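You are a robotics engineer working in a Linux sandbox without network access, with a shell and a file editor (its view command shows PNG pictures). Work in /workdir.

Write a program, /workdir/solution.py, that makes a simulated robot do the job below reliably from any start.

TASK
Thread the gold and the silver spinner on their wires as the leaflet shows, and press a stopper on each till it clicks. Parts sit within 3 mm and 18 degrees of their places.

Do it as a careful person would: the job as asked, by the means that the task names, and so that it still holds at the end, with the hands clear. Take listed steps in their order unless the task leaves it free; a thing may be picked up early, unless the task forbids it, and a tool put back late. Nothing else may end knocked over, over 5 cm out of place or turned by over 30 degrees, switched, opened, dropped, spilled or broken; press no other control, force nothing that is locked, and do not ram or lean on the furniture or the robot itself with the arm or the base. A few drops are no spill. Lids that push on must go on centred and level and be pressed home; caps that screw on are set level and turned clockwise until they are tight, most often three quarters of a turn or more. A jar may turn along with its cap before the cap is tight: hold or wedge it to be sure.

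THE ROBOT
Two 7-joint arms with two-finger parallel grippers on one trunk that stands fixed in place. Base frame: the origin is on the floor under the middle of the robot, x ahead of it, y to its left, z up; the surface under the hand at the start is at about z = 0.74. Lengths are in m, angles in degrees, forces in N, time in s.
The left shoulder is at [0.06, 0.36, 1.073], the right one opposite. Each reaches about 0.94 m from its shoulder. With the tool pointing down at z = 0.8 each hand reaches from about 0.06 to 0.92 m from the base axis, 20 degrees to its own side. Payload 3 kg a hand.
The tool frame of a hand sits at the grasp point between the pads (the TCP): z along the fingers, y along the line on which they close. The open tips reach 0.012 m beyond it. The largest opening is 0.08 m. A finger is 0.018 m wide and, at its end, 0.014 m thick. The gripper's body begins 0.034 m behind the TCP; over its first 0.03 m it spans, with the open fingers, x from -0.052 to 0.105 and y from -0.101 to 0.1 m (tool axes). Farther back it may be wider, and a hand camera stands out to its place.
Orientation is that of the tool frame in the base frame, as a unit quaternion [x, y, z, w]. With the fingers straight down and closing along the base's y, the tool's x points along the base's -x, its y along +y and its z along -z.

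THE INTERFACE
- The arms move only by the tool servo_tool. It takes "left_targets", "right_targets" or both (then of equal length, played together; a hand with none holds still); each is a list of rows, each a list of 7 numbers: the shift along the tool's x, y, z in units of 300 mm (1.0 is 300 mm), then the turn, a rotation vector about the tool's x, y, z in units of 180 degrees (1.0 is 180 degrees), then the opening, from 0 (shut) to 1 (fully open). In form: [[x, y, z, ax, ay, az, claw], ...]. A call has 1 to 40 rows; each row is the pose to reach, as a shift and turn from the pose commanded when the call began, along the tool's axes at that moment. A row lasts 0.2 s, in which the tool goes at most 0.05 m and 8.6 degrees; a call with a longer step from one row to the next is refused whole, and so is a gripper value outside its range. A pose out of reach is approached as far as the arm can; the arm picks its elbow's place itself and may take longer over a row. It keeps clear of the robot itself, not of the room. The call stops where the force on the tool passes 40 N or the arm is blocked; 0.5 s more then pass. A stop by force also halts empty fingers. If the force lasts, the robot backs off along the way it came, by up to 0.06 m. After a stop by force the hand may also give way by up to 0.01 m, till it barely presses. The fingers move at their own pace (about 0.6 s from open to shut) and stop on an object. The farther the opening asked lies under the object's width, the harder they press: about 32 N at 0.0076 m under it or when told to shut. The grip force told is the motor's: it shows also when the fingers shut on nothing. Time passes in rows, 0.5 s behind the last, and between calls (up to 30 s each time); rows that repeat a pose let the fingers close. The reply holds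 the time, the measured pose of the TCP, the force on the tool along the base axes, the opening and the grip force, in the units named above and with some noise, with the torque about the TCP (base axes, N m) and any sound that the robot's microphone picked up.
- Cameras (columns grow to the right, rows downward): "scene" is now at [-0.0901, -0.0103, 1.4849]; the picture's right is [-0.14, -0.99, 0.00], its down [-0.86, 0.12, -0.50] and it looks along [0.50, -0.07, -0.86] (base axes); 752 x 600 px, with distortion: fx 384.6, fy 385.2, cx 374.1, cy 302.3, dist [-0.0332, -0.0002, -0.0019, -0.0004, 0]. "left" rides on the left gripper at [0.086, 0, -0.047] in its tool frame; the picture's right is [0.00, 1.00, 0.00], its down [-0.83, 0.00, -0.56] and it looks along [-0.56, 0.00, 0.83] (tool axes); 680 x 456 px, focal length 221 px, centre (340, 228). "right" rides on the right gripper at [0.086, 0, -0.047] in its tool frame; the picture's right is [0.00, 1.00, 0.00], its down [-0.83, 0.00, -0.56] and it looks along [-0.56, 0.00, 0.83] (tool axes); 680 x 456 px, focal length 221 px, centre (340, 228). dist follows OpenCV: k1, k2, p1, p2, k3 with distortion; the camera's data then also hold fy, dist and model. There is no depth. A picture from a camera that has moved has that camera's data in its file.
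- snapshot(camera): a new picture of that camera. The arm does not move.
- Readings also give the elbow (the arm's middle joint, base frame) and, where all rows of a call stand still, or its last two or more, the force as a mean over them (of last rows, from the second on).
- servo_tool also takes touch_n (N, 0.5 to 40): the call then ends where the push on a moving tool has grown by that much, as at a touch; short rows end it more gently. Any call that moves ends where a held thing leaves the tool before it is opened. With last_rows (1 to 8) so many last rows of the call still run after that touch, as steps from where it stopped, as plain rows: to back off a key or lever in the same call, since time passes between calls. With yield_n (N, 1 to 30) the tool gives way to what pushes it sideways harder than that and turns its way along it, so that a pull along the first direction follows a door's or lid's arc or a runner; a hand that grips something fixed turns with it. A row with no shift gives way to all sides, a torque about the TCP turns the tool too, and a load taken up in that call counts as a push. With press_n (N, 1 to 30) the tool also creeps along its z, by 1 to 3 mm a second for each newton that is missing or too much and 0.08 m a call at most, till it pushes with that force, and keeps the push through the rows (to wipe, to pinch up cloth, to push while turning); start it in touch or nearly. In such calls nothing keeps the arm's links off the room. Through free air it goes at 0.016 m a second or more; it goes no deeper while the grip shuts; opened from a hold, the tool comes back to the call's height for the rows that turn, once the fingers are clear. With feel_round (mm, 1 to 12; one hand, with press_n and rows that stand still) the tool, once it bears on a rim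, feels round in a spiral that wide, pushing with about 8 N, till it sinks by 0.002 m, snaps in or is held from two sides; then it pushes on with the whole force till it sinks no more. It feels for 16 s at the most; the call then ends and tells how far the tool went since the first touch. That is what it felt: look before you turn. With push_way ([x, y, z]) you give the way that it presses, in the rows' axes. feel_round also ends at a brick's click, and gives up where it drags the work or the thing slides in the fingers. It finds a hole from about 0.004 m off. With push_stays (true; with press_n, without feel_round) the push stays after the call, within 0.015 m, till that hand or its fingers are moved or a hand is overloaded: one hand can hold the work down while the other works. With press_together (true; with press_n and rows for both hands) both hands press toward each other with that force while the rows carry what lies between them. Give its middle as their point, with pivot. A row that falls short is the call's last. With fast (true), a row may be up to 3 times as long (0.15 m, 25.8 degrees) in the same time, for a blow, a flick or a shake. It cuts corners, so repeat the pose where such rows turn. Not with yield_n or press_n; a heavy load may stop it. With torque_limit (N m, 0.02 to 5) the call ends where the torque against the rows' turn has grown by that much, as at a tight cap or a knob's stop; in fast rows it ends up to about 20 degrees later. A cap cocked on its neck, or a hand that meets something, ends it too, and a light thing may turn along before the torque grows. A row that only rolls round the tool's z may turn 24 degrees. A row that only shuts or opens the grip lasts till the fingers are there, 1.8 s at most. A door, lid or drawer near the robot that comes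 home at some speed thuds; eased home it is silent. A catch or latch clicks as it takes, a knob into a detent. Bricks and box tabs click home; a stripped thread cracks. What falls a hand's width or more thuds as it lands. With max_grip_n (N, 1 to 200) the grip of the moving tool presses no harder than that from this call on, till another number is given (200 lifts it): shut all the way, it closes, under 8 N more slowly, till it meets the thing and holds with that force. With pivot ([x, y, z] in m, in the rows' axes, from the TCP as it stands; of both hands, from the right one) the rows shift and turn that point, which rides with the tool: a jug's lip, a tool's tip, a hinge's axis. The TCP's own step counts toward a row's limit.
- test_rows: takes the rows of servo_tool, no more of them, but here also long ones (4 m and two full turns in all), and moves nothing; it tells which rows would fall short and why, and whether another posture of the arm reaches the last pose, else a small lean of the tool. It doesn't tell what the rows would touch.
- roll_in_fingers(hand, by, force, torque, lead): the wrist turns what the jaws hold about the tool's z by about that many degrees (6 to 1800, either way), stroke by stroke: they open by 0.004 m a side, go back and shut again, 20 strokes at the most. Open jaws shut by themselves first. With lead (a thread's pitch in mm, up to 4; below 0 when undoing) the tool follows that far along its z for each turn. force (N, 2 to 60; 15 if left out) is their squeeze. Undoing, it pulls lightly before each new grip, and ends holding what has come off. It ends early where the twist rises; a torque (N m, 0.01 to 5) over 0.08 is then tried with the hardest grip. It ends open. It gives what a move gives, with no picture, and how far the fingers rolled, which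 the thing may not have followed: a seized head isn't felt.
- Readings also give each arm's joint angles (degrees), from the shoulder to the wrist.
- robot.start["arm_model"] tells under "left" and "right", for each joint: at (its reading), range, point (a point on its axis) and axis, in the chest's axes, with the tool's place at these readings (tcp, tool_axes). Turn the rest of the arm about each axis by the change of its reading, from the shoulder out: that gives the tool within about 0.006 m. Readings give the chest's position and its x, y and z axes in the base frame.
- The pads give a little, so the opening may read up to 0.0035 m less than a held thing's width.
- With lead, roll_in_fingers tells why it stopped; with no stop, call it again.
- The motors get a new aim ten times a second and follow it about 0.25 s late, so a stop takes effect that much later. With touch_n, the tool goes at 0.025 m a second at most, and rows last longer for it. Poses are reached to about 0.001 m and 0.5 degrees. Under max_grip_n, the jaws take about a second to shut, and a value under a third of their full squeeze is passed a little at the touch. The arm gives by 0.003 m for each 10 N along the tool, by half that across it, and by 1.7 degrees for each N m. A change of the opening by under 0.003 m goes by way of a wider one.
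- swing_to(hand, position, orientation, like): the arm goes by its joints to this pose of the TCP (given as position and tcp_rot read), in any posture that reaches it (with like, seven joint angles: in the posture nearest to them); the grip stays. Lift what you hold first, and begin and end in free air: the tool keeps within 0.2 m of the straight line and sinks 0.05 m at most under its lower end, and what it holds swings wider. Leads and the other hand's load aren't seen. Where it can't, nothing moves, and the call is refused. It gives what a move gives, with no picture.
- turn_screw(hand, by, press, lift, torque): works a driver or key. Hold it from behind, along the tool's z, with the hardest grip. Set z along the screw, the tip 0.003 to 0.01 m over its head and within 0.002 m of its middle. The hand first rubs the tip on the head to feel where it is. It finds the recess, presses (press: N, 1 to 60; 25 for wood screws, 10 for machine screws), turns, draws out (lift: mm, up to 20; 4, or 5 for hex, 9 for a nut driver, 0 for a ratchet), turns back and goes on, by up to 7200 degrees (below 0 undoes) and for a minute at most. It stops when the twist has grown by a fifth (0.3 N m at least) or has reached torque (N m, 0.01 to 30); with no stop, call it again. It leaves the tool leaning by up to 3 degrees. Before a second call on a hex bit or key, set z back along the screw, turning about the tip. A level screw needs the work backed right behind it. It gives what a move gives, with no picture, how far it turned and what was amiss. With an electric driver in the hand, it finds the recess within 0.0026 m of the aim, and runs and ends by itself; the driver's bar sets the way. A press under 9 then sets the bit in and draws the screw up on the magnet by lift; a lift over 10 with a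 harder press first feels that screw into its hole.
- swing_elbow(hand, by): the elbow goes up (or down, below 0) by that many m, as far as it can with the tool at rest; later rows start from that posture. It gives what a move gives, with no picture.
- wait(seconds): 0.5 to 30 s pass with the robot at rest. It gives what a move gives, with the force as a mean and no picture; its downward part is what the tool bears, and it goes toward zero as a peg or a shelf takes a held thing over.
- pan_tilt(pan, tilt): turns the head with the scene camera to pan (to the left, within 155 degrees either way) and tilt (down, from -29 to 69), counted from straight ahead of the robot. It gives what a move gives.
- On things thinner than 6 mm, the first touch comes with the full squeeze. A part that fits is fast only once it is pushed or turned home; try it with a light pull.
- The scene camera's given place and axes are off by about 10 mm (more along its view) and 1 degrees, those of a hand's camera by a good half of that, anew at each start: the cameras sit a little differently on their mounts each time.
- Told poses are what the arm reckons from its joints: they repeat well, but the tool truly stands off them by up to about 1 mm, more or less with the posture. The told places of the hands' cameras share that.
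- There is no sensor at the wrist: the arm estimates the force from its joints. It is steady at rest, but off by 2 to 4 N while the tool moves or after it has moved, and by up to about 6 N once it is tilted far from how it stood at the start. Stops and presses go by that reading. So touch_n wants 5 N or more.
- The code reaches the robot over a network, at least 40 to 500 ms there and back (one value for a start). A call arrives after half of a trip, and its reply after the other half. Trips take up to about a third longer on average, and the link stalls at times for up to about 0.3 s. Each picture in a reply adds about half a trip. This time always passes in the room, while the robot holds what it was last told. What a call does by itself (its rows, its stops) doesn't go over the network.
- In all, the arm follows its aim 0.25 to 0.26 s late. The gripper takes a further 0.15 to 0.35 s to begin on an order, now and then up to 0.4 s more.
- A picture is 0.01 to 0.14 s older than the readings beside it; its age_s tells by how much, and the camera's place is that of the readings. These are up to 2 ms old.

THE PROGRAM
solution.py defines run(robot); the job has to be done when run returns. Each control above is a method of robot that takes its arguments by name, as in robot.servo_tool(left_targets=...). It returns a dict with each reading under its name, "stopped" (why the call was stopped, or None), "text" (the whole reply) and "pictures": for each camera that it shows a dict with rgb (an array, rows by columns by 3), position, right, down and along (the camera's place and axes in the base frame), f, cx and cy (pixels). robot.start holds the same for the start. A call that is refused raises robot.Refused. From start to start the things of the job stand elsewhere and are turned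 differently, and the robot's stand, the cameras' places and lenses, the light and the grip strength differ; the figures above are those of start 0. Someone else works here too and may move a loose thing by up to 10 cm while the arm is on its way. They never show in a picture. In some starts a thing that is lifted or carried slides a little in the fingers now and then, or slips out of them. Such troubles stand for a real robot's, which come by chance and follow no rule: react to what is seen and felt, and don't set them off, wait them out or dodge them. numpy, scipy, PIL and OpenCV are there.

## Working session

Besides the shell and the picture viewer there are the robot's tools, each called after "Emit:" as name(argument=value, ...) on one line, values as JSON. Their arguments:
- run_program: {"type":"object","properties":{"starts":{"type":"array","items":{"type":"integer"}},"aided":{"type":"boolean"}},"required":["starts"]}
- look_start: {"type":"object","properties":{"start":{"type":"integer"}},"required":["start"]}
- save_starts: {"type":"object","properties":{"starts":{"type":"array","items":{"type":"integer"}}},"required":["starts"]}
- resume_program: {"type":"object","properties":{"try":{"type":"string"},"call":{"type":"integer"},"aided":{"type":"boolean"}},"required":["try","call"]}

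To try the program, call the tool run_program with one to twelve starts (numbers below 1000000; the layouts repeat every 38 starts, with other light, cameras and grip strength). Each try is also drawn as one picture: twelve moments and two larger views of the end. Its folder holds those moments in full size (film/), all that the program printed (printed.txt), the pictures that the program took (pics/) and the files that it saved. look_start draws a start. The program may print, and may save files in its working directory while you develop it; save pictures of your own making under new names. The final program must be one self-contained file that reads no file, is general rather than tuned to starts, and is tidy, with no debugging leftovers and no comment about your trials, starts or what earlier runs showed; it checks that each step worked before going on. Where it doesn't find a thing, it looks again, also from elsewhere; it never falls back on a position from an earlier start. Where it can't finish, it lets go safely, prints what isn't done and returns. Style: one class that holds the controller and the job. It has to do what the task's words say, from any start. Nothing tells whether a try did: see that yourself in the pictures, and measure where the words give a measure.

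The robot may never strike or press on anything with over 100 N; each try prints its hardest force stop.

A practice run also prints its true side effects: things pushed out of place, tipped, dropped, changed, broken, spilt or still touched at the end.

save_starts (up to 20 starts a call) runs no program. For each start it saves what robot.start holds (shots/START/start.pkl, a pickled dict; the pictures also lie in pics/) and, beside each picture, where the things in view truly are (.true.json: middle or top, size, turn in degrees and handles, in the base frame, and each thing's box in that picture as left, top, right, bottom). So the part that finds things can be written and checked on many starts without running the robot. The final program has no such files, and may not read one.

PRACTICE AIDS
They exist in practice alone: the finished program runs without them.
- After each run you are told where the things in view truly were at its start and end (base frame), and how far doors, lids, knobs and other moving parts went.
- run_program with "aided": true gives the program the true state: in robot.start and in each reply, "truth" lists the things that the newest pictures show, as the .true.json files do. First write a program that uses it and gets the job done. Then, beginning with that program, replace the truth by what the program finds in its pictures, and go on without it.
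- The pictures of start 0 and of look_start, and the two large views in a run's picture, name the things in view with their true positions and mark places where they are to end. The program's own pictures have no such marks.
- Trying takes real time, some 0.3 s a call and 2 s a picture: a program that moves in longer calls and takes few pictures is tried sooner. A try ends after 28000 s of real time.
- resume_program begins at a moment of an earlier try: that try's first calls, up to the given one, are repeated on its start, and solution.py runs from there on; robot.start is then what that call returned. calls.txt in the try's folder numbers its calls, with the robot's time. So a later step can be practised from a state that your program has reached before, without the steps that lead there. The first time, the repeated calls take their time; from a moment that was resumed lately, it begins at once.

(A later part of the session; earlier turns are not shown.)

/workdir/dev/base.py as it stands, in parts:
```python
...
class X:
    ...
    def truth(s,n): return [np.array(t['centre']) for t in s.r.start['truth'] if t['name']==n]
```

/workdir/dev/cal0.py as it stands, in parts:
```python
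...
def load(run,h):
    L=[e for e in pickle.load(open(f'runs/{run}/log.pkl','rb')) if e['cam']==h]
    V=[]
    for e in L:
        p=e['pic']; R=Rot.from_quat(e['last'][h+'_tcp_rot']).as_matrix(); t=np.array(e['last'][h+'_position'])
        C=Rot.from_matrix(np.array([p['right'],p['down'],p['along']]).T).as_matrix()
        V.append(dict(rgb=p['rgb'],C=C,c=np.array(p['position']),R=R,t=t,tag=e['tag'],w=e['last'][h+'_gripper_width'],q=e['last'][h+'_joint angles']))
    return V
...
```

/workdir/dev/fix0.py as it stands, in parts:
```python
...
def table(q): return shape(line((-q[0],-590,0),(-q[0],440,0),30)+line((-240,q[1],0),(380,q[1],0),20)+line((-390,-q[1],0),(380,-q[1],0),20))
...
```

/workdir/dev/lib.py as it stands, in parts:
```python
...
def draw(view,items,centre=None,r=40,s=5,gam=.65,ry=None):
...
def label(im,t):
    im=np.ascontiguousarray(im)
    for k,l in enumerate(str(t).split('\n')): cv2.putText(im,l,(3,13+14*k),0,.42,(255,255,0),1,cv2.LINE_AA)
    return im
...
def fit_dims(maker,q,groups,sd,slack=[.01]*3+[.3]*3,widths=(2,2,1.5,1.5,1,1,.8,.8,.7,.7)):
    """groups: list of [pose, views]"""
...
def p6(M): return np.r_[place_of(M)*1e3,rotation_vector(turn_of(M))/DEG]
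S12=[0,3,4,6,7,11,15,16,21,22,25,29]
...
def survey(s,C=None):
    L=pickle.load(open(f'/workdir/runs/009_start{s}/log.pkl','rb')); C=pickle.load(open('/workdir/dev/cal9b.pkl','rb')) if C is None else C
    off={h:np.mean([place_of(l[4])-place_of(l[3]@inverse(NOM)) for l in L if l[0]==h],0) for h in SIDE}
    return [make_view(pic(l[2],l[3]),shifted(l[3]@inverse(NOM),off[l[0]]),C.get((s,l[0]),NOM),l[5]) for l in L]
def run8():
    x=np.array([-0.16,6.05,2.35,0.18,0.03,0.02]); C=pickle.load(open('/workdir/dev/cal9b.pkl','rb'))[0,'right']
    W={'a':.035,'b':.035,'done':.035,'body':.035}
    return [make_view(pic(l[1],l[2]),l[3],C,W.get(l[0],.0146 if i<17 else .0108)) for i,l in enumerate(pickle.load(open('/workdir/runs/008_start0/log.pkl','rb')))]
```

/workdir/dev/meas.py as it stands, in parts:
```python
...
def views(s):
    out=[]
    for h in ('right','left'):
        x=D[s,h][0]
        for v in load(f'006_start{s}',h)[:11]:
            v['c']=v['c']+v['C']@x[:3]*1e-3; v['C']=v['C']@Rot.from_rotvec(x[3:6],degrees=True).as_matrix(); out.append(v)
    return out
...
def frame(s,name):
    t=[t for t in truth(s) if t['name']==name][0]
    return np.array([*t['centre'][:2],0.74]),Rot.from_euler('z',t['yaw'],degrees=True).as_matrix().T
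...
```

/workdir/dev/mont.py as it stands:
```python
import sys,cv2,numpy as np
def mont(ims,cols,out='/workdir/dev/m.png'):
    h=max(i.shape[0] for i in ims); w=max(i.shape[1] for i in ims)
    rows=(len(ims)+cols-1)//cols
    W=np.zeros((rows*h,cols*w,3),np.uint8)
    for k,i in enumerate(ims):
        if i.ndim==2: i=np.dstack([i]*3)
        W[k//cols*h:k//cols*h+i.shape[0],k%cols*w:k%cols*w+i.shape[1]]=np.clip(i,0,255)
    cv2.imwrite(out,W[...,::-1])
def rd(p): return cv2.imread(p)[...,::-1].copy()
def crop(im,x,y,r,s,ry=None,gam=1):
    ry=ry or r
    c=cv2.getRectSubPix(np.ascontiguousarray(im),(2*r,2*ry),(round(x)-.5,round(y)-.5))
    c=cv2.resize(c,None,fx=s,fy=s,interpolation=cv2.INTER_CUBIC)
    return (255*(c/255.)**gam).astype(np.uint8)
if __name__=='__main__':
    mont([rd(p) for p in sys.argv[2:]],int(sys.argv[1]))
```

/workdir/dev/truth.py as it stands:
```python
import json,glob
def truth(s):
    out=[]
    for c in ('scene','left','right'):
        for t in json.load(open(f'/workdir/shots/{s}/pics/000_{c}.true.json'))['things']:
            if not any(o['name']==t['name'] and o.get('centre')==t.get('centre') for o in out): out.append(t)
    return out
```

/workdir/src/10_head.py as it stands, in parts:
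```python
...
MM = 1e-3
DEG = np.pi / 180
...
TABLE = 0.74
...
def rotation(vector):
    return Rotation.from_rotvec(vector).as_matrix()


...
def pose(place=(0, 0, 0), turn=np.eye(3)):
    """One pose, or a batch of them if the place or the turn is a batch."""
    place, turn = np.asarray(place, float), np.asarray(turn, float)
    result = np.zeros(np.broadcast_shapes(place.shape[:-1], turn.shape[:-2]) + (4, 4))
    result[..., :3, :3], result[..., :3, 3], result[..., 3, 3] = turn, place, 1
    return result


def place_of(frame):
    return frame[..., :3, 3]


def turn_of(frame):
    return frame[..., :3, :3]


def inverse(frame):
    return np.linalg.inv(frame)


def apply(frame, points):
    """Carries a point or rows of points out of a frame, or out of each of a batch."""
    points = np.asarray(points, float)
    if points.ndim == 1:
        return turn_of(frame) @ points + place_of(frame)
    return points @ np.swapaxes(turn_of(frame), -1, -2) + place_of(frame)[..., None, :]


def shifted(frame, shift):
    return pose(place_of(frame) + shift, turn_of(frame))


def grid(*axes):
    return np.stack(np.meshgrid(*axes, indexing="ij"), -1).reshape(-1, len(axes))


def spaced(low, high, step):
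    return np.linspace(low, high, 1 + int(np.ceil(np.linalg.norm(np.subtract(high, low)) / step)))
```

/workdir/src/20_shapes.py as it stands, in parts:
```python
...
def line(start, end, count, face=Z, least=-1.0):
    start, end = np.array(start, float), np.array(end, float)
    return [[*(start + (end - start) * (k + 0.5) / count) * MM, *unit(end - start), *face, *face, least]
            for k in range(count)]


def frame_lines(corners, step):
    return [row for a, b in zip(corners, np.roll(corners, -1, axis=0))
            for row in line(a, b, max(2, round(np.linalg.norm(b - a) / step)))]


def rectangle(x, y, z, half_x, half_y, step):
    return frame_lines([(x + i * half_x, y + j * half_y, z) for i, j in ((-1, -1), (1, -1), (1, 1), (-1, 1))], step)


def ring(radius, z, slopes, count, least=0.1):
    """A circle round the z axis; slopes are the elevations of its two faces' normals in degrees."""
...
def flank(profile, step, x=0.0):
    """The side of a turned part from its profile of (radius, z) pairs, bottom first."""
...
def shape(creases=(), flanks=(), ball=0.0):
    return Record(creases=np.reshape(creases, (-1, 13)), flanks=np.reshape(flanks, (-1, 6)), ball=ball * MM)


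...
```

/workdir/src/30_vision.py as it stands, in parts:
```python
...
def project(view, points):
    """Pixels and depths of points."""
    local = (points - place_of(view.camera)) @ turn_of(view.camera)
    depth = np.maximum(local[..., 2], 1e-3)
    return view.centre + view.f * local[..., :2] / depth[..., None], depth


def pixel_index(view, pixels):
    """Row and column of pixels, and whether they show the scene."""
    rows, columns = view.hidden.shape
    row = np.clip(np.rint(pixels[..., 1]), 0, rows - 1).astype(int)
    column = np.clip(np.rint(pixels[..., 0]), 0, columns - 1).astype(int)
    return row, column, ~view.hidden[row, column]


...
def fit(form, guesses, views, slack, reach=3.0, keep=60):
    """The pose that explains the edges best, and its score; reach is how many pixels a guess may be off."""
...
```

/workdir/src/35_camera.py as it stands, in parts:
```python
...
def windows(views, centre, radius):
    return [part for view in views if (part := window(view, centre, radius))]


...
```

View /workdir/dev/m.png

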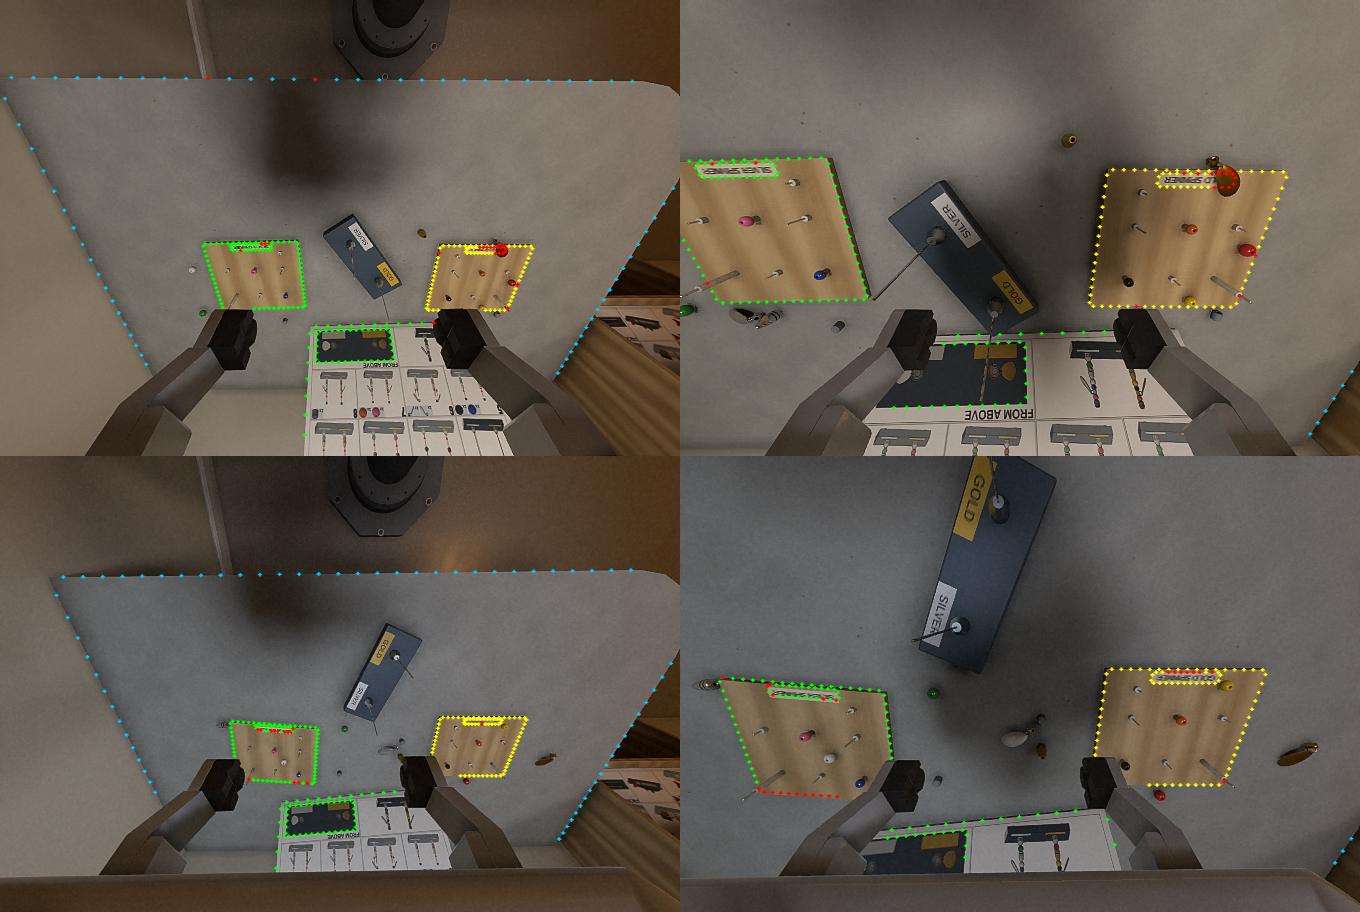

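```bash
cd /workdir && cat > src/25_kit.py <<'E'
# ---------------------------------------------------------------- the bench

def pads_shape(opening):
    edges = np.array([[(9.5, 2, 10.1), (9.5, 7, 10.1)], [(9.5, 9.08, 8), (9.5, 9.08, -3.5)],
                      [(7.5, 8.15, -4.9), (-6.5, 8.15, -4.9)], [(-8.1, 2, -4.9), (-8.1, 7, -4.9)]])
    return shape([row for side in (-1, 1) for start, end in (edges + Y * opening / 2 / MM) * [1, side, 1]
                  for row in line(start, end, 6)])


def leaflet_panel(left, right, bottom, top, step):
    return frame_lines([u * X + v * LEAFLET_UP for u, v in ((left, bottom), (right, bottom), (right, top), (left, top))],
                       step)


WIRE_X, WIRE_TIP, CHUCK_TOP, BOARD_TOP, COLLAR_TOP = 55 * MM, 143 * MM, 47 * MM, 9 * MM, 15 * MM
LEAFLET_UP = rotation(-30 * DEG * X) @ Z
# The pegs of the right board in millimetres (x, y, top); the left board mirrors them.
PEGS = np.array([(-60, 45, 28), (0, -25, 28), (0, 45, 28), (55, 45, 60), (-60, -25, 38), (60, -25, 27), (-60, -65, 29)])

TABLE_SHAPE = shape(line((-400, -590, 0), (-400, 440, 0), 30) + line((-240, 600, 0), (380, 600, 0), 20)
                    + line((-390, -600, 0), (380, -600, 0), 20))
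LEAFLET_SHAPE = shape(leaflet_panel(-210.5, 210.5, 5.5, 320, 30) + leaflet_panel(9.3, 192.4, 16, 84.8, 15))
BOARD_SHAPE = shape(rectangle(0, 0, 7, 99.8, 89.6, 12) + rectangle(0, -79.2, 7.6, 42.7, 7.2, 12))
JIG_SHAPE = shape([row for x in (-55, 55) for row in rectangle(x, -25.4, 25.2, 32.25, 9.72, 5)],
                  [row for x in (-55, 55) for row in flank([(1, 55), (1, 141)], 4, x)])


E
cat > src/50_scene.py <<'E'
# ---------------------------------------------------------------- finding the fixtures

FLAT = [10 * MM, 10 * MM, 0.5 * MM, 0, 0, 3 * DEG]


def standing(xs, ys, yaws):
    """Poses on the table for all combinations of these places and yaws (in degrees)."""
    rows = grid(xs, ys, [TABLE], yaws)
    return pose(rows[:, :3], rotation(np.outer(rows[:, 3], DEG * Z)))


def within(frame, points, half_x, half_y):
    return np.all(np.abs(apply(inverse(frame), points)[..., :2]) < [half_x * MM, half_y * MM], axis=-1)


def find_fixture(form, guesses, views):
    """Searches the two highest views for a large thing, then fits it to all."""
    highest = sorted(views, key=lambda view: -view.camera[2, 3])[:2]
    rough, _ = fit(form, guesses, highest, FLAT, reach=5)
    return fit(form, shifted(rough, grid(spaced(-12, 12, 3), spaced(-12, 12, 3), [0]) * MM), views, FLAT, keep=10)


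def find_fixtures(views):
    """The table, the leaflet and the left and the right board, or None if one of them doesn't show."""
    found = [find_fixture(TABLE_SHAPE, standing(spaced(0.45, 1.0, 0.01), spaced(-0.3, 0.3, 0.01), [-3, 0, 3]), views)]
    x, y, _ = place_of(found[0][0])
    found.append(find_fixture(LEAFLET_SHAPE, standing(x + spaced(0.05, 0.3, 0.012), y + spaced(-0.2, 0.2, 0.012),
                                                      spaced(-108, -72, 3)), views))
    for side in (1, -1):
        found.append(find_fixture(BOARD_SHAPE, standing(x + spaced(-0.18, 0.15, 0.012), y + side * spaced(0.1, 0.42, 0.012),
                                                        spaced(-120, -60, 6)), views))
    (table, leaflet, *boards), scores = zip(*found)
    return Record(table=table, leaflet=leaflet, boards=boards, scores=scores) if min(scores) > 0.3 else None


def table_white(views, table):
    """The gains that make the table grey in these views."""
    points = apply(table, grid(spaced(-0.38, 0.1, 0.02), spaced(-0.5, 0.5, 0.02), [0]))
    colours = np.vstack([colours_at(view, points) for view in views])
    return np.nanmedian(colours.mean(1, keepdims=True) / colours, axis=0)


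def colours_at(view, points):
    """The colours that points have in a view; NaN where they are hidden."""
    pixels = project(view, points)[0]
    layers = [ndimage.map_coordinates(view.rgb[..., k], [pixels[..., 1], pixels[..., 0]], np.float32, order=1)
              for k in range(3)]
    return np.where(pixel_index(view, pixels)[2][..., None], np.stack(layers, -1) + 4, np.nan)


def tint(colours):
    """Log lightness, redness and yellowness."""
    return np.log(colours) @ np.float32([[0.35, 1, 0.5], [0.5, -1, 0.5], [0.15, 0, -1]])


def label_guesses(view):
    """Poses of the jig that would put its gold label on a yellow patch of the view."""
    _, red, yellow = np.moveaxis(tint(cv2.blur(view.rgb, (3, 3)) + 4.0), -1, 0)
    mask = cv2.morphologyEx(np.uint8((yellow > 0.7) & (red < 0.5) & ~view.hidden), cv2.MORPH_CLOSE, np.ones((5, 5)))
    _, _, stats, centres = cv2.connectedComponentsWithStats(mask)
    rays = np.insert((centres[1:] - view.centre) / view.f, 2, 1, axis=1) @ turn_of(view.camera).T
    depths = (TABLE + 25 * MM - view.camera[2, 3]) / rays[:, 2]
    areas = stats[1:, cv2.CC_STAT_AREA] * (depths / view.f / MM) ** 2
    labels = (place_of(view.camera) + depths[:, None] * rays)[(depths > 0) & (areas > 200) & (areas < 3000)]
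    turns = rotation(np.outer(np.arange(0, 360, 4), DEG * Z))
    offsets = pose(grid(spaced(43, 67, 4), [25.4], [-25]) * MM)
    return (pose(labels[:, None, None], turns[:, None]) @ offsets).reshape(-1, 4, 4)


def find_jig(view, form=JIG_SHAPE):
    """The jig's pose and score from one view."""
    guesses = label_guesses(view)
    return fit(form, guesses, [view], FLAT, reach=4) if len(guesses) else (None, 0.0)


def support(bench, points):
    """The height of what lies under these points: a board or the table."""
    return TABLE + BOARD_TOP * np.any([within(board, points, 100, 90) for board in bench.boards], axis=0)


def find_spots(views, bench):
    """Places where most views agree that something small lies, the most striking first."""
    xs, ys = spaced(-0.39, 0.39, 2 * MM), spaced(-0.59, 0.59, 2 * MM)
    points = apply(bench.table, grid(xs, ys, [0]))
    points[:, 2] = support(bench, points) + 7 * MM
    layers = []
    for view in views:
        colours = colours_at(view, points).reshape(len(xs), len(ys), 3)
        colours[np.linalg.norm(points - place_of(view.camera), axis=1).reshape(len(xs), -1) > 0.55] = np.nan
        nearest = ndimage.distance_transform_edt(np.isnan(colours[..., 0]), return_distances=False, return_indices=True)
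        ground = cv2.medianBlur(np.uint8(np.nan_to_num(colours[tuple(nearest)] - 4)), 25) + np.float32(4)
        layers.append(np.linalg.norm(tint(colours) - tint(ground), axis=-1))
    layers = np.sort(layers, axis=0)
    count = np.isfinite(layers).sum(0)
    contrast = np.nan_to_num(np.take_along_axis(layers, count[None] * 2 // 5, axis=0)[0]) * (count > 1)
    contrast = cv2.GaussianBlur(contrast, (0, 0), 1.7)
    taken = within(bench.jig, points, 101, 39) | within(bench.leaflet @ pose([0, 0.1, 0]), points, 212, 100)
    peaks = np.flatnonzero(((contrast == cv2.dilate(contrast, np.ones((7, 7)))) & (contrast > 0.08)).ravel() & ~taken)
    find_spots.map = contrast
    find_spots.values = -np.sort(-contrast.ravel()[peaks])
    return points[peaks[np.argsort(-contrast.ravel()[peaks])]]


E
cat > dev/scene0.py <<'E'
exec(open('/workdir/dev/lib.py').read())
ims=[]; B={}
for s in S12:
    V=survey(s); t=time.time(); U=[V[k] for k in (0,8,3,5,11,13)]
    b=find_fixtures(U); t1=time.time()
    b.gain={}
    for h,k in (('right',0),('left',8)):
        g=b.gain[h]=table_white(V[k:k+8],b.table)
        for v in V[k:k+8]: v.rgb=np.clip(v.rgb*g,0,255).astype('u1')
    J=[]
    for v in V: J.append(find_jig(v)); v.edges=None
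    b.jig=max(J[8:],key=lambda j:j[1])[0]; t2=time.time()
    print(s,np.array(b.scores),p6(b.jig)[[0,1,5]],' '.join('%.2f%s'%(sc,'' if P is not None and np.abs(P-b.jig)[:3,3].max()<.004 else '*') for P,sc in J))
    P=find_spots(V,b); B[s]=b
    T=[t for t in truth(s) if 'board' not in t['name'] and 'jig' not in t['name']]
    d=np.linalg.norm(P[:,None,:2]-np.array([t['centre'][:2] for t in T]),axis=2)
    print('    ',len(P),' '.join('%s:%d/%.2f/%.0f'%(t['name'][:3],i,find_spots.values[i],e*1e3) for t,i,e in zip(T,d.argmin(0),d.min(0))),'%.1f %.1f %.1f'%(t1-t,t2-t1,time.time()-t2))
    ims.append(find_spots.map[::-1,::-1]*700)
pickle.dump(B,open('dev/bench9.pkl','wb'))
mont([ims[i] for i in (1,2,7,11)],2)
E
python dev/scene0.py
```

```text
0 [0.72 0.86 0.78 0.79] [455.21 -41.99  -6.65] 0.46 0.77 0.44* 0.00* 0.49* 0.25* 0.31* 0.68 0.61 0.64 0.28* 0.29* 0.66 0.29* 0.29* 0.71
     95 red:0/1.42/2 bra:2/1.20/1 yel:6/0.85/3 bla:7/0.85/1 gol:1/1.34/8 ora:5/0.88/0 gre:3/0.95/2 nic:25/0.25/3 whi:26/0.24/1 blu:4/0.93/2 sil:16/0.31/8 pin:8/0.51/0 wir:47/0.20/1 wir:12/0.37/4 4.0 4.4 1.4
3 [0.66 0.8  0.73 0.74] [ 703.92 -129.64    3.77] 0.51 0.21* 0.71 0.75 0.77 0.68 0.67 0.65 0.58 0.00* 0.30* 0.31* 0.24* 0.75 0.37* 0.61
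     95 red:0/1.43/2 bra:2/1.19/2 yel:3/1.10/3 bla:4/0.90/1 gol:1/1.19/18 ora:6/0.87/1 gre:7/0.79/3 nic:19/0.32/7 whi:11/0.47/10 blu:5/0.89/1 sil:25/0.28/12 pin:12/0.46/1 wir:9/0.51/6 wir:10/0.49/7 3.3 7.0 2.5
4 [0.77 0.82 0.68 0.74] [ 759.34 -142.73 -146.65] 0.58* 0.25* 0.73* 0.78* 0.68 0.73 0.72 0.70 0.54 0.68 0.21* 0.62 0.55 0.65 0.64 0.24*
     113 red:0/1.30/3 bra:1/1.10/1 yel:3/1.06/2 bla:7/0.93/1 gol:2/1.10/5 ora:8/0.86/1 gre:4/1.05/4 nic:13/0.42/4 whi:33/0.25/1 blu:5/1.00/1 sil:39/0.24/11 pin:11/0.55/1 wir:12/0.52/8 wir:10/0.58/5 5.6 5.5 1.4
6 [0.79 0.88 0.83 0.83] [564.07  20.92  97.05] 0.59* 0.66* 0.45* 0.69* 0.67* 0.27* 0.73 0.63 0.61 0.70 0.42* 0.27* 0.79 0.71 0.67 0.00*
     107 red:1/1.37/1 bra:2/1.08/1 yel:3/1.06/2 bla:5/0.92/2 gol:0/1.41/3 ora:6/0.90/1 gre:7/0.88/1 nic:24/0.27/2 whi:49/0.21/0 blu:4/1.05/0 sil:8/0.66/6 pin:11/0.55/1 wir:19/0.31/7 wir:12/0.49/6 3.3 4.6 1.4
7 [0.6  0.8  0.76 0.72] [ 672.19   23.81 -179.05] 0.44 0.59 0.31* 0.56 0.54 0.72 0.66 0.64 0.46 0.29* 0.25* 0.64 0.55 0.53 0.69 0.57
     97 red:0/1.25/0 bra:2/0.98/1 yel:5/0.74/2 bla:6/0.67/0 gol:1/1.09/11 ora:7/0.63/1 gre:4/0.79/1 nic:13/0.32/3 whi:18/0.24/1 blu:3/0.88/0 sil:10/0.42/13 pin:9/0.43/1 wir:16/0.27/4 wir:22/0.23/2 3.8 5.6 1.8
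11 [0.68 0.85 0.79 0.74] [ 667.58 -125.47 -159.28] 0.57* 0.70* 0.38* 0.68* 0.74* 0.65 0.66 0.69 0.60 0.70 0.23* 0.63 0.60 0.79 0.69 0.31*
     106 red:0/1.44/1 bra:1/1.20/2 yel:4/1.04/1 bla:8/0.87/1 gol:2/1.17/11 ora:6/0.90/1 gre:7/0.88/3 nic:13/0.39/3 whi:19/0.31/1 blu:5/0.94/1 sil:18/0.37/8 pin:11/0.48/1 wir:10/0.49/5 wir:21/0.29/6 4.5 4.6 1.2
15 [0.77 0.79 0.75 0.71] [717.12 -89.33 -26.12] 0.43* 0.64* 0.71* 0.71* 0.68 0.71 0.69 0.66 0.60 0.57 0.28* 0.28* 0.54 0.74 0.64 0.33*
     104 red:0/1.27/1 bra:2/1.08/1 yel:6/0.94/1 bla:4/0.96/1 gol:3/1.04/16 ora:8/0.86/1 gre:7/0.88/4 nic:16/0.34/6 whi:45/0.23/1 blu:5/0.95/1 sil:18/0.33/7 pin:11/0.47/1 wir:14/0.39/4 wir:9/0.59/7 4.2 3.9 1.3
16 [0.75 0.78 0.75 0.62] [ 587.33 -107.36  -24.22] 0.34* 0.78 0.00* 0.77 0.80 0.63 0.69 0.72 0.57 0.50 0.25* 0.27* 0.64 0.72 0.29* 0.64
     94 red:0/1.48/4 bra:2/1.22/1 yel:8/0.81/2 bla:4/1.07/1 gol:1/1.46/2 ora:5/1.00/1 gre:6/0.93/2 nic:20/0.48/15 whi:30/0.37/2 blu:3/1.17/2 sil:10/0.55/13 pin:11/0.54/1 wir:18/0.49/4 wir:31/0.37/5 5.2 5.7 2.2
21 [0.82 0.9  0.81 0.82] [592.89 -28.93 -63.09] 0.59 0.75 0.46* 0.24* 0.77 0.72 0.78 0.76 0.69 0.71 0.38* 0.26* 0.68 0.30* 0.16* 0.77
     98 red:1/1.40/1 bra:2/1.20/2 yel:3/1.08/4 bla:5/0.99/1 gol:0/1.58/9 ora:7/0.93/1 gre:6/0.94/2 nic:14/0.36/4 whi:15/0.35/0 blu:4/1.01/1 sil:12/0.41/5 pin:9/0.50/2 wir:19/0.31/5 wir:11/0.42/6 4.6 6.2 1.9
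22 [0.73 0.87 0.73 0.75] [651.4  -25.81  16.98] 0.53 0.66 0.60 0.71 0.68 0.23* 0.68 0.68 0.62 0.67 0.37* 0.23* 0.70 0.75 0.69 0.65
     96 red:0/1.24/1 bra:1/1.19/2 yel:3/0.98/2 bla:8/0.90/2 gol:5/0.94/5 ora:9/0.87/2 gre:7/0.91/2 nic:15/0.30/4 whi:41/0.21/1 blu:6/0.91/1 sil:12/0.38/20 pin:11/0.44/1 wir:10/0.49/5 wir:40/0.21/4 4.5 5.4 1.9
25 [0.73 0.85 0.74 0.77] [ 772.01  -16.61 -168.9 ] 0.28* 0.19* 0.12* 0.68 0.63 0.61 0.68 0.00* 0.48 0.25* 0.21* 0.70 0.59 0.68 0.72 0.17*
     84 red:0/1.30/1 bra:2/1.11/1 yel:3/1.02/1 bla:7/0.82/1 gol:1/1.21/4 ora:6/0.86/1 gre:5/0.93/5 nic:19/0.30/2 whi:31/0.25/1 blu:4/0.97/0 sil:8/0.67/12 pin:12/0.49/1 wir:45/0.21/3 wir:10/0.53/9 4.5 4.7 1.8
29 [0.77 0.86 0.79 0.8 ] [ 592.88   68.11 -126.05] 0.65 0.70 0.34* 0.00* 0.70 0.75 0.23* 0.76 0.55 0.68 0.71 0.72 0.78 0.26* 0.74 0.69
     91 red:1/1.37/3 bra:4/1.00/2 yel:6/0.92/2 bla:5/0.94/1 gol:0/1.75/15 ora:10/0.66/2 gre:3/1.01/3 nic:11/0.62/8 whi:19/0.32/1 blu:2/1.07/0 sil:7/0.92/9 pin:12/0.50/1 wir:27/0.25/4 wir:18/0.34/4 4.1 4.8 2.1
```

View /workdir/dev/m.png

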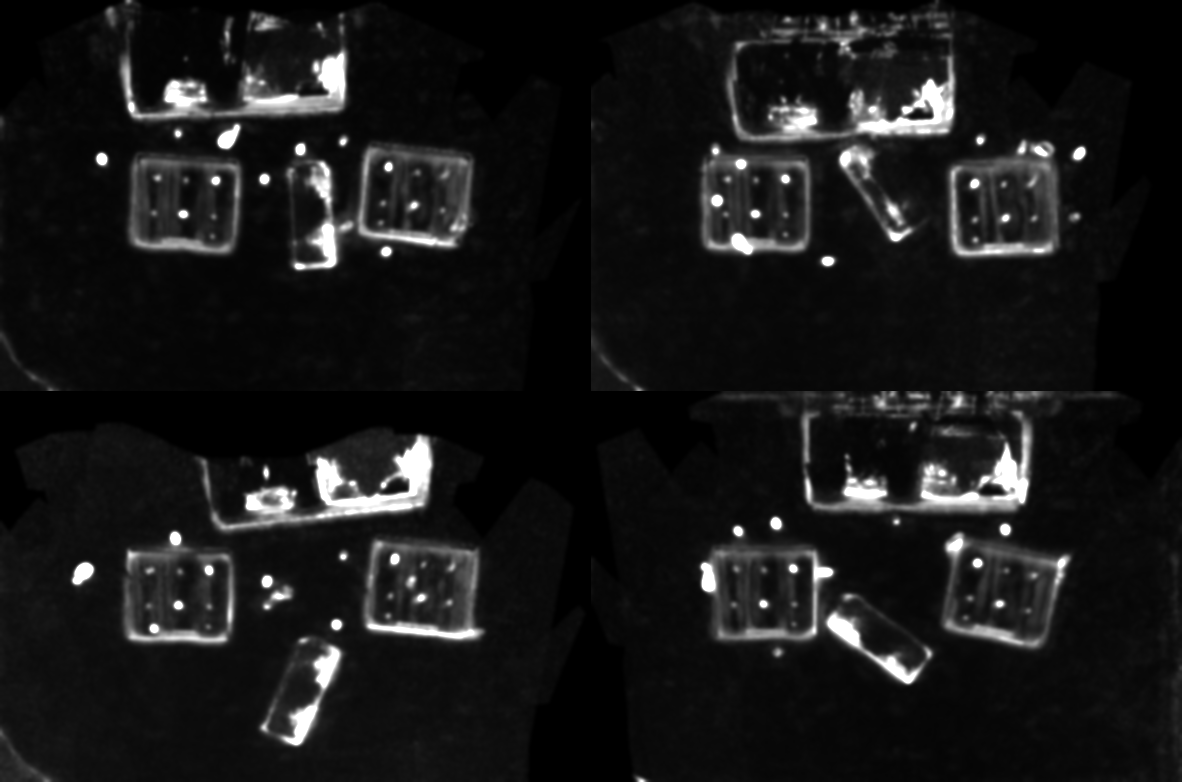

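```bash
cd /workdir && cat > src/27_parts.py <<'E'
# ---------------------------------------------------------------- the kit
# A part's frame has its origin in the middle of the bore, and z up along it as it sits on the wire.
# A family: its shape; half its length and its radius round the bore; the heights of its open mouths;
# the height at which it is gripped; the tilts at which it can rest; and balls (x, y, z, radius) that
# fill its core and its leaf.

def mouth(z):
    facing = (np.sign(z) * 90,) * 2
    return ring(2.5, z, facing, 8, least=0.3) + ring(1.5, z - np.sign(z), facing, 8, least=0.6)


def leaf_points(angles, width=1.0):
    """Points round a blade's leaf, in millimetres; on its rim at full width."""
    return ([8.55, 0, 1.1] + np.outer(1 - np.cos(angles), [12.0, 0, -17.15])
            + np.outer(width * 11.93 * np.sin(angles) * (1 - 0.23 * np.cos(angles)), Y))


def family(form, profile, mouths, tilts, grip=0.0, leaf=()):
    profile = np.array(profile, float)
    heights = spaced(profile[0, 1] + 1, profile[-1, 1] - 1, 2)
    core = [(radius * np.cos(angle), radius * np.sin(angle), z, 1) for angle in np.arange(0, 360, 20) * DEG
            for z, radius in zip(heights, np.interp(heights, profile[:, 1], profile[:, 0]) - 1)]
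    return Record(shape=form, half=profile[-1, 1] * MM, radius=profile[:, 0].max() * MM, mouths=np.array(mouths) * MM,
                  grip=grip * MM, tilts=tilts, core=np.array(core) * MM, leaf=np.reshape(leaf, (-1, 4)) * MM)


def bead(radius, half):
    profile = [(np.sqrt(radius ** 2 - z ** 2), z) for z in np.linspace(-half, half, 9)]
    return family(shape(ball=radius - 0.2), profile, [half, -half], [0])


def body():
    profile = [(6.0, -13), (6.6, -8), (6.95, -3), (6.9, 0), (6.4, 4), (5.4, 8), (3.2, 13)]
    stripes = [row for z in (-10, -9.1, -7.5, -6.6) for row in ring(6.5, z, (0, 0), 10, least=0.3)]
    form = shape(ring(3.2, 13, (25, 90), 12) + ring(6.0, -13, (-5, -90), 16) + mouth(13) + mouth(-13) + stripes,
                 flank(profile, 1.5))
    return family(form, profile, [13, -13], [0, 90], grip=-3)


def stopper():
    profile = [(5.9, -6.5), (5.9, 4.4), (4.1, 6.5)]
    form = shape(ring(4.1, 6.5, (45, 90), 14) + ring(5.9, 4.4, (0, 45), 18) + ring(5.9, -6.0, (0, -90), 18),
                 flank([(5.9, -5), (5.9, 4)], 1.5))
    return family(form, profile, [-6.5], [0, 90, 180])


def blade():
    rim = leaf_points(np.linspace(0.25, 2 * np.pi - 0.25, 49))
    profile = [(3.9, -5.4), (3.9, 5.4)]
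    form = shape([row for a, b in itertools.pairwise(rim) for row in line(a, b, 1)]
                 + ring(3.9, 5.4, (0, 90), 12) + ring(3.9, -5.4, (0, -90), 12), flank(profile, 2))
    leaf = np.vstack([leaf_points(np.linspace(0, np.pi, 30), width) for width in np.linspace(-1, 1, 13)])
    return family(form, profile, [5.4, -5.4], [-40, 120], leaf=np.insert(leaf, 3, 0.5, axis=1))


def kind(name, its_family, colour):
    return Record(name=name, **vars(its_family), colour=colour)


LARGE, MIDDLE, SMALL, BODY, BLADE, STOPPER = bead(8, 7.4), bead(7, 6.4), bead(6, 5.3), body(), blade(), stopper()
# The leaflet's steps: what goes on the gold wire and on the silver one.
STEPS = [
    (kind("red bead", LARGE, None), kind("green bead", LARGE, None)),
    (kind("brass body", BODY, None), kind("nickel body", BODY, None)),
    (kind("yellow bead", MIDDLE, None), kind("white bead", MIDDLE, None)),
    (kind("black bead", SMALL, None), kind("blue bead", SMALL, None)),
    (kind("gold blade", BLADE, None), kind("silver blade", BLADE, None)),
    (kind("orange bead", SMALL, None), kind("pink bead", SMALL, None)),
    (kind("stopper", STOPPER, None),) * 2,
]


E
python - <<'E'
s=open('/workdir/src/50_scene.py').read()
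s=s.replace('''    taken = within(bench.jig''','''    strokes = [cv2.line(np.zeros((33, 33), np.uint8), 16 - end, 16 + end, 1)
               for end in np.rint(16 * rotation(np.outer(np.arange(0, 180, 7.5), DEG * Z))[:, :2, 0]).astype(int)]
    contrast -= np.max([cv2.morphologyEx(contrast, cv2.MORPH_OPEN, stroke) for stroke in strokes], axis=0)
    taken = within(bench.jig''').replace('contrast > 0.08','contrast > 0.04')
open('/workdir/src/50_scene.py','w').write(s)
E
cat > src/55_find.py <<'E'
# ---------------------------------------------------------------- finding the parts

def balls(sort, frames):
    """The centres and radii of the balls that fill a part."""
    rows = np.vstack([sort.core, sort.leaf])
    return apply(frames, rows[:, :3]), rows[:, 3]


def middle(sort):
    """The middle of a part's bulk, in its own frame."""
    return sort.leaf[:, :3].mean(0) * 0.8 if len(sort.leaf) else np.zeros(3)


def extent(sort):
    """The radius of the ball round a part's middle that holds all of it."""
    return np.linalg.norm(balls(sort, pose())[0] - middle(sort), axis=1).max() + MM


def peg_places(bench):
    return np.vstack([apply(board, PEGS * [mirror, 1, 1] * MM) for board, mirror in zip(bench.boards, (-1, 1))])


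def hover_height(sort, frames, bench):
    """How far a part at these poses is above what would bear it."""
    rows = np.vstack([sort.core, sort.leaf])[::3]
    centres = apply(frames, rows[:, :3])
    return np.min(centres[..., 2] - rows[:, 3] - support(bench, centres), axis=-1)


def rest_poses(sort, places, bench):
    """Poses in which a part may lie with its middle over these places; one batch for each tilt."""
    batches = []
    for tilt in sort.tilts:
        angles = grid(np.arange(0, 360, 12) if tilt % 180 else [0], [0, -20, 20] if len(sort.leaf) else [0], [tilt])
        turns = Rotation.from_euler("ZXY", angles, degrees=True).as_matrix()
        frames = (pose(places[:, None], turns) @ pose(-middle(sort))).reshape(-1, 4, 4)
        batches.append(shifted(frames, -np.outer(hover_height(sort, frames, bench), Z)))
    return batches


def nearest_windows(views, centre, radius, count):
    """Windows on a place from the closest views that show it."""
    showing = [view for view in views if pixel_index(view, project(view, centre)[0])[2]]
    showing.sort(key=lambda view: np.linalg.norm(place_of(view.camera) - centre))
    return windows(showing[:count], centre, radius)


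def colour_of(sort, frame, views):
    """A part's tint, with its lightness counted from that of its surroundings."""
    inner = (sort.leaf if len(sort.leaf) else sort.core)[::5, :3]
    inner = apply(frame, 0.6 * inner + 0.4 * inner.mean(0))
    around = apply(frame, middle(sort)) + (extent(sort) + 8 * MM) * rotation(np.outer(np.arange(16), np.pi / 8 * Z)) @ X
    tints = [np.nanmedian(tint(colours_at(view, inner)), axis=0)
             - np.nanmedian(tint(colours_at(view, around))[:, 0]) * X for view in views]
    return np.nanmedian(tints, axis=0)


E
cat >> dev/lib.py <<'E'
import warnings; warnings.simplefilter('ignore',RuntimeWarning)
KIND={k.name:k for st in STEPS for k in st}
def kind_of(t): return KIND[t['name'].replace('spinner ','').replace('wire ','')]
def parts_truth(s): return [t for t in truth(s%38) if 'board' not in t['name'] and 'jig' not in t['name']]
def scene(s):
    V=survey(s); b=pickle.load(open('/workdir/dev/bench9.pkl','rb'))[s]
    for i,v in enumerate(V): v.rgb=np.clip(v.rgb*b.gain['right' if i<8 else 'left'],0,255).astype('u1')
    return V,b
E
cat > dev/part0.py <<'E'
exec(open('/workdir/dev/lib.py').read())
ims=[]; R={}
for s in S12:
    V,b=scene(s); P=find_spots(V,b); T=parts_truth(s); o=[]
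    for t in T:
        k=kind_of(t); c=np.array(t['centre']); W=nearest_windows(V,c,.04,4); d=np.linalg.norm((P-c)[:,:2],axis=1)
        r=[fit(k.shape,G,W,[.004,.004,.003 if len(k.leaf) else .001]+([.2]*3 if len(k.leaf) else [.02,.02,.2]),reach=2.5,keep=30) for G in rest_poses(k,c+grid([-.002,.002],[-.002,.002],[0]),b)]
        if t['centre'][2]==.76: r=[fit(k.shape,pose(c),W,[.002]*3+[0]*3)]
        F,sc=max(r,key=lambda x:x[1]); R.setdefault(k.name,[]).append([sc,*colour_of(k,F,W),*(apply(F,middle(k))-c)*1e3])
        if k.name[:3] in('nic','whi','sil','sto'): 
            o.append('%s:%d/%.2f/%.0f'%(k.name[:3],d.argmin(),find_spots.values[d.argmin()],d.min()*1e3))
            ims.append(label(draw(W[0],[(k.shape,F)],c,r=26,s=3),'%d %s %d\n'%(s,k.name[:3],t['tilt'])+' '.join('%.2f'%x[1] for x in r)))
    print(s,len(P),' '.join(o))
for n,r in R.items(): print('%-13s'%n,np.mean(r,0),np.std(r,0),'%.2f'%np.min(r,0)[0])
mont(ims,10)
E
python dev/part0.py
```

```text
0 55 nic:13/0.19/3 whi:12/0.20/1 sil:11/0.26/8 sto:16/0.16/1 sto:9/0.34/4
3 57 nic:21/0.13/7 whi:16/0.14/11 sil:20/0.13/12 sto:9/0.47/6 sto:10/0.47/7
4 75 nic:13/0.31/4 whi:14/0.22/1 sil:31/0.11/11 sto:12/0.40/8 sto:10/0.55/5
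6 69 nic:13/0.20/2 whi:15/0.19/0 sil:8/0.52/8 sto:12/0.27/7 sto:10/0.37/6
7 59 nic:10/0.25/3 whi:15/0.20/1 sil:8/0.40/13 sto:12/0.24/4 sto:14/0.20/2
11 60 nic:11/0.34/3 whi:25/0.12/1 sil:13/0.28/8 sto:9/0.47/5 sto:15/0.20/6
15 56 nic:15/0.15/6 whi:13/0.21/1 sil:20/0.13/6 sto:12/0.32/4 sto:9/0.57/7
16 62 nic:20/0.16/13 whi:12/0.30/2 sil:11/0.41/13 sto:10/0.46/4 sto:13/0.23/5
21 65 nic:15/0.23/4 whi:14/0.24/0 sil:10/0.36/5 sto:16/0.22/5 sto:11/0.36/6
22 56 nic:13/0.26/4 whi:16/0.17/1 sil:12/0.26/20 sto:10/0.40/5 sto:15/0.18/4
25 51 nic:19/0.15/2 whi:13/0.23/1 sil:9/0.63/12 sto:16/0.17/3 sto:10/0.48/9
29 54 nic:12/0.43/8 whi:22/0.14/1 sil:7/0.79/9 sto:17/0.20/4 sto:14/0.29/4
red bead      [ 0.68 -0.81  1.31  0.9  -0.29  0.29 -0.37] [0.05 0.07 0.09 0.09 0.29 0.48 0.44] 0.59
brass body    [ 0.56 -0.74  0.29  1.26 -0.14  0.62 -1.75] [0.04 0.11 0.04 0.17 0.26 0.72 0.56] 0.48
yellow bead   [ 0.57 -0.09  0.22  1.61 -0.27  0.28 -0.12] [0.08 0.11 0.03 0.16 0.42 0.66 0.6 ] 0.44
black bead    [ 0.71 -1.32  0.16  0.21 -0.5   0.25 -0.78] [0.04 0.11 0.04 0.06 0.44 0.56 0.59] 0.66
gold blade    [ 0.59 -0.43  0.31  1.35 -0.84  0.2   0.68] [0.06 0.2  0.08 0.24 0.77 0.62 2.31] 0.46
orange bead   [ 0.67 -0.48  0.78  1.16 -0.37 -0.11 -0.68] [0.05 0.06 0.05 0.21 0.36 0.56 0.29] 0.58
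green bead    [ 0.7  -0.62 -0.8   0.33 -0.04  0.16 -0.89] [0.04 0.05 0.09 0.06 0.49 0.55 0.39] 0.63
nickel body   [ 0.41 -0.27  0.06  0.14 -0.3   0.04 -1.19] [0.07 0.08 0.05 0.09 0.48 0.54 0.79] 0.30
white bead    [ 0.53  0.32  0.02  0.01 -0.05  0.07  0.1 ] [0.06 0.07 0.02 0.03 0.24 0.43 0.4 ] 0.45
blue bead     [ 0.67 -0.75 -0.29 -0.82 -0.07  0.32 -0.84] [0.03 0.07 0.05 0.05 0.4  0.58 0.38] 0.61
silver blade  [ 0.49 -0.11  0.07  0.11 -0.05 -0.25  0.76] [0.05 0.15 0.05 0.08 0.97 0.87 2.03] 0.37
pink bead     [ 0.54 -0.19  0.68  0.02 -0.05  0.01 -1.1 ] [0.05 0.07 0.02 0.02 0.47 0.46 0.54] 0.45
stopper       [ 0.53 -0.32 -0.02 -0.09 -0.19  0.3  -0.99] [0.09 0.17 0.02 0.03 0.42 0.58 0.5 ] 0.34
```

View /workdir/dev/m.png

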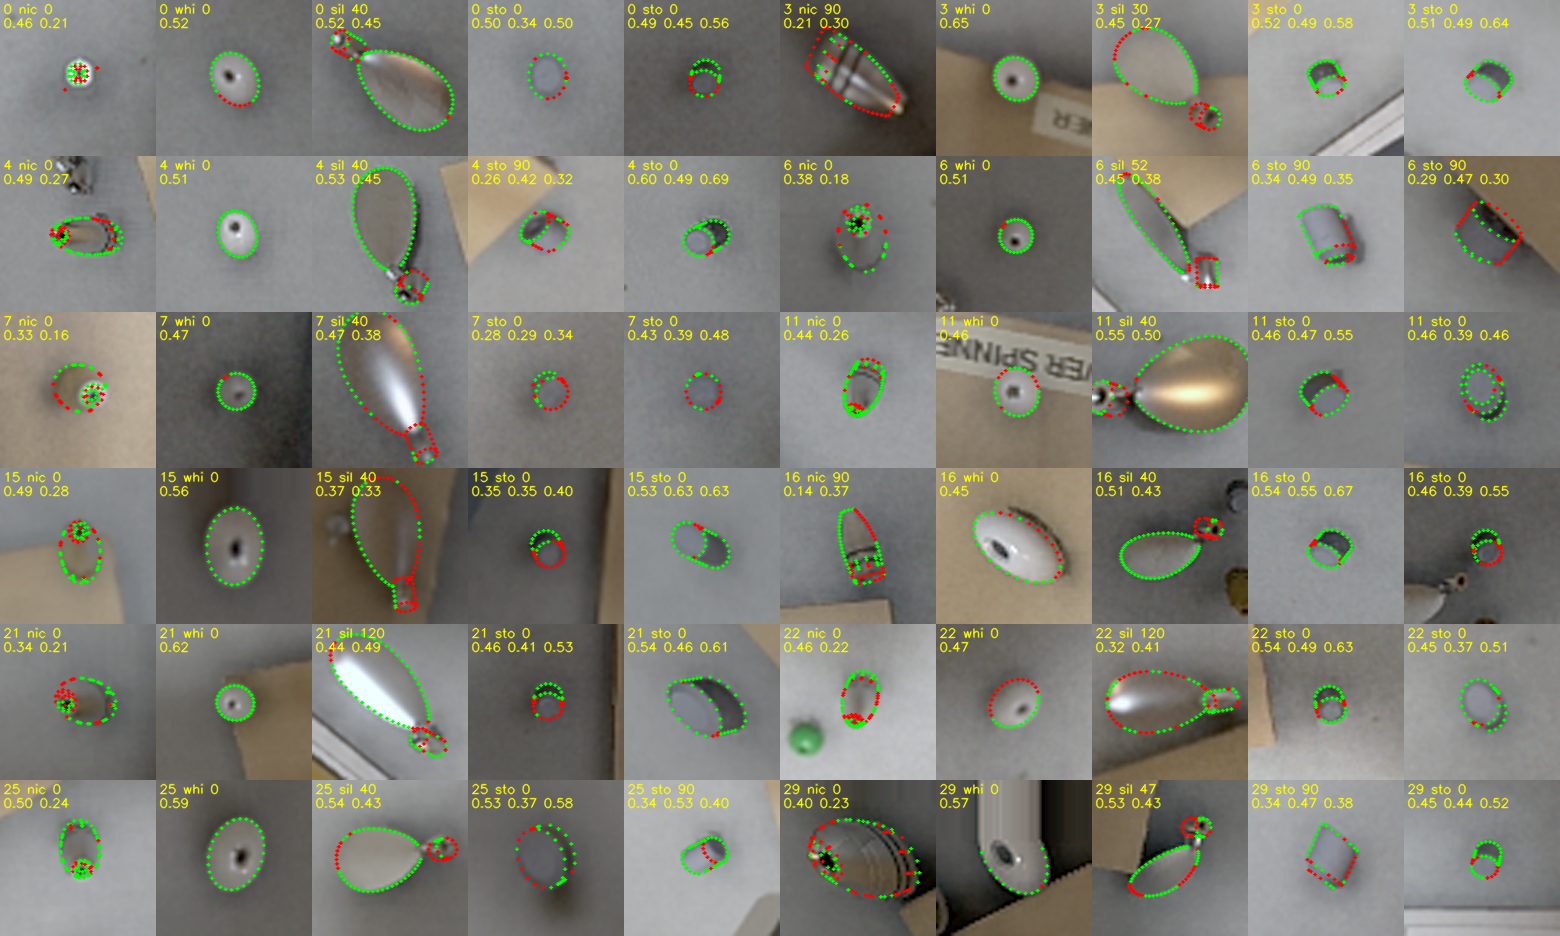

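```bash
cd /workdir && cat > dev/body1.py <<'E'
exec(open('/workdir/dev/lib.py').read())
zs=[-13,-11,-8,-4,0,4,8,13]
def body(q):
    st=[row for z in (q[8]-q[10],q[8]+q[10],q[9]-q[10],q[9]+q[10]) for row in ring(q[11],z,(0,0),14,least=.3)]
    return shape(ring(q[7],13,(25,90),12)+ring(q[0],-13,(-20,-90),14)+ring(q[12],q[13],(90,90),10,least=.5)+st,flank(list(zip(q,zs)),1.5))
q=[5.6,6.6,6.9,6.9,6.8,6.2,5.2,3.1,-7.5,-4.5,.45,6.95,1.6,12]
G=[]
for s in S12:
    V,b=scene(s)
    for t in parts_truth(s):
        if 'body' in t['name'] and (t['tilt']>45 or 'brass' in t['name']):
            c=np.array(t['centre']); W=nearest_windows(V,c,.03,4); sl=[.003,.003,.001]+([.2]*3 if t['tilt']>45 else [0]*3)
            F,sc=fit(body(q),rest_poses(BODY,c+grid([-.001,.001],[-.001,.001],[0]),b)[t['tilt']>45],W,sl,reach=2)
            if t['tilt']>45: G.insert(0,[F,W,sl])
            else: G.append([F,W,sl])
V=run8(); c=np.array([.609,.069,.753]); W=windows(V[29:32],c,.03); sl=[.003,.003,.001,0,0,0]
G.insert(0,[fit(body(q),pose(c),W,sl)[0],W,sl])
q=fit_dims(body,q,G,1.)
print([(round(g[0][2,3]*1e3,1),round(tilt(g[0]))) for g in G])
def dr(v,g,items):
    r=int(np.clip(.02*v.f/project(v,place_of(g[0]))[1],14,60)); return cv2.resize(draw(v,items,place_of(g[0]),r=r,s=8),(256,256),interpolation=cv2.INTER_AREA)
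mont([dr(v,g,it) for g in G[:4] for v in g[1][:3] for it in ([],[(body(q),g[0])])],6)
E
python dev/body1.py
```

```text
q [ 4.44  6.33  6.83  6.79  6.53  6.02  5.22  2.82 -9.34 -9.28  0.    7.18  1.8  13.95] sd [0.05 0.06 0.04 0.03 0.03 0.03 0.03 0.02 0.08 0.08 0.03 0.05 0.03 0.06]
[(np.float64(752.5), 0), (np.float64(745.1), 95), (np.float64(743.4), 109), (np.float64(746.1), 71), (np.float64(751.5), 0), (np.float64(750.9), 0), (np.float64(752.0), 0), (np.float64(751.5), 0), (np.float64(751.0), 0), (np.float64(759.8), 0), (np.float64(752.2), 0), (np.float64(751.5), 0), (np.float64(751.5), 0), (np.float64(752.4), 0), (np.float64(751.5), 0)]
```

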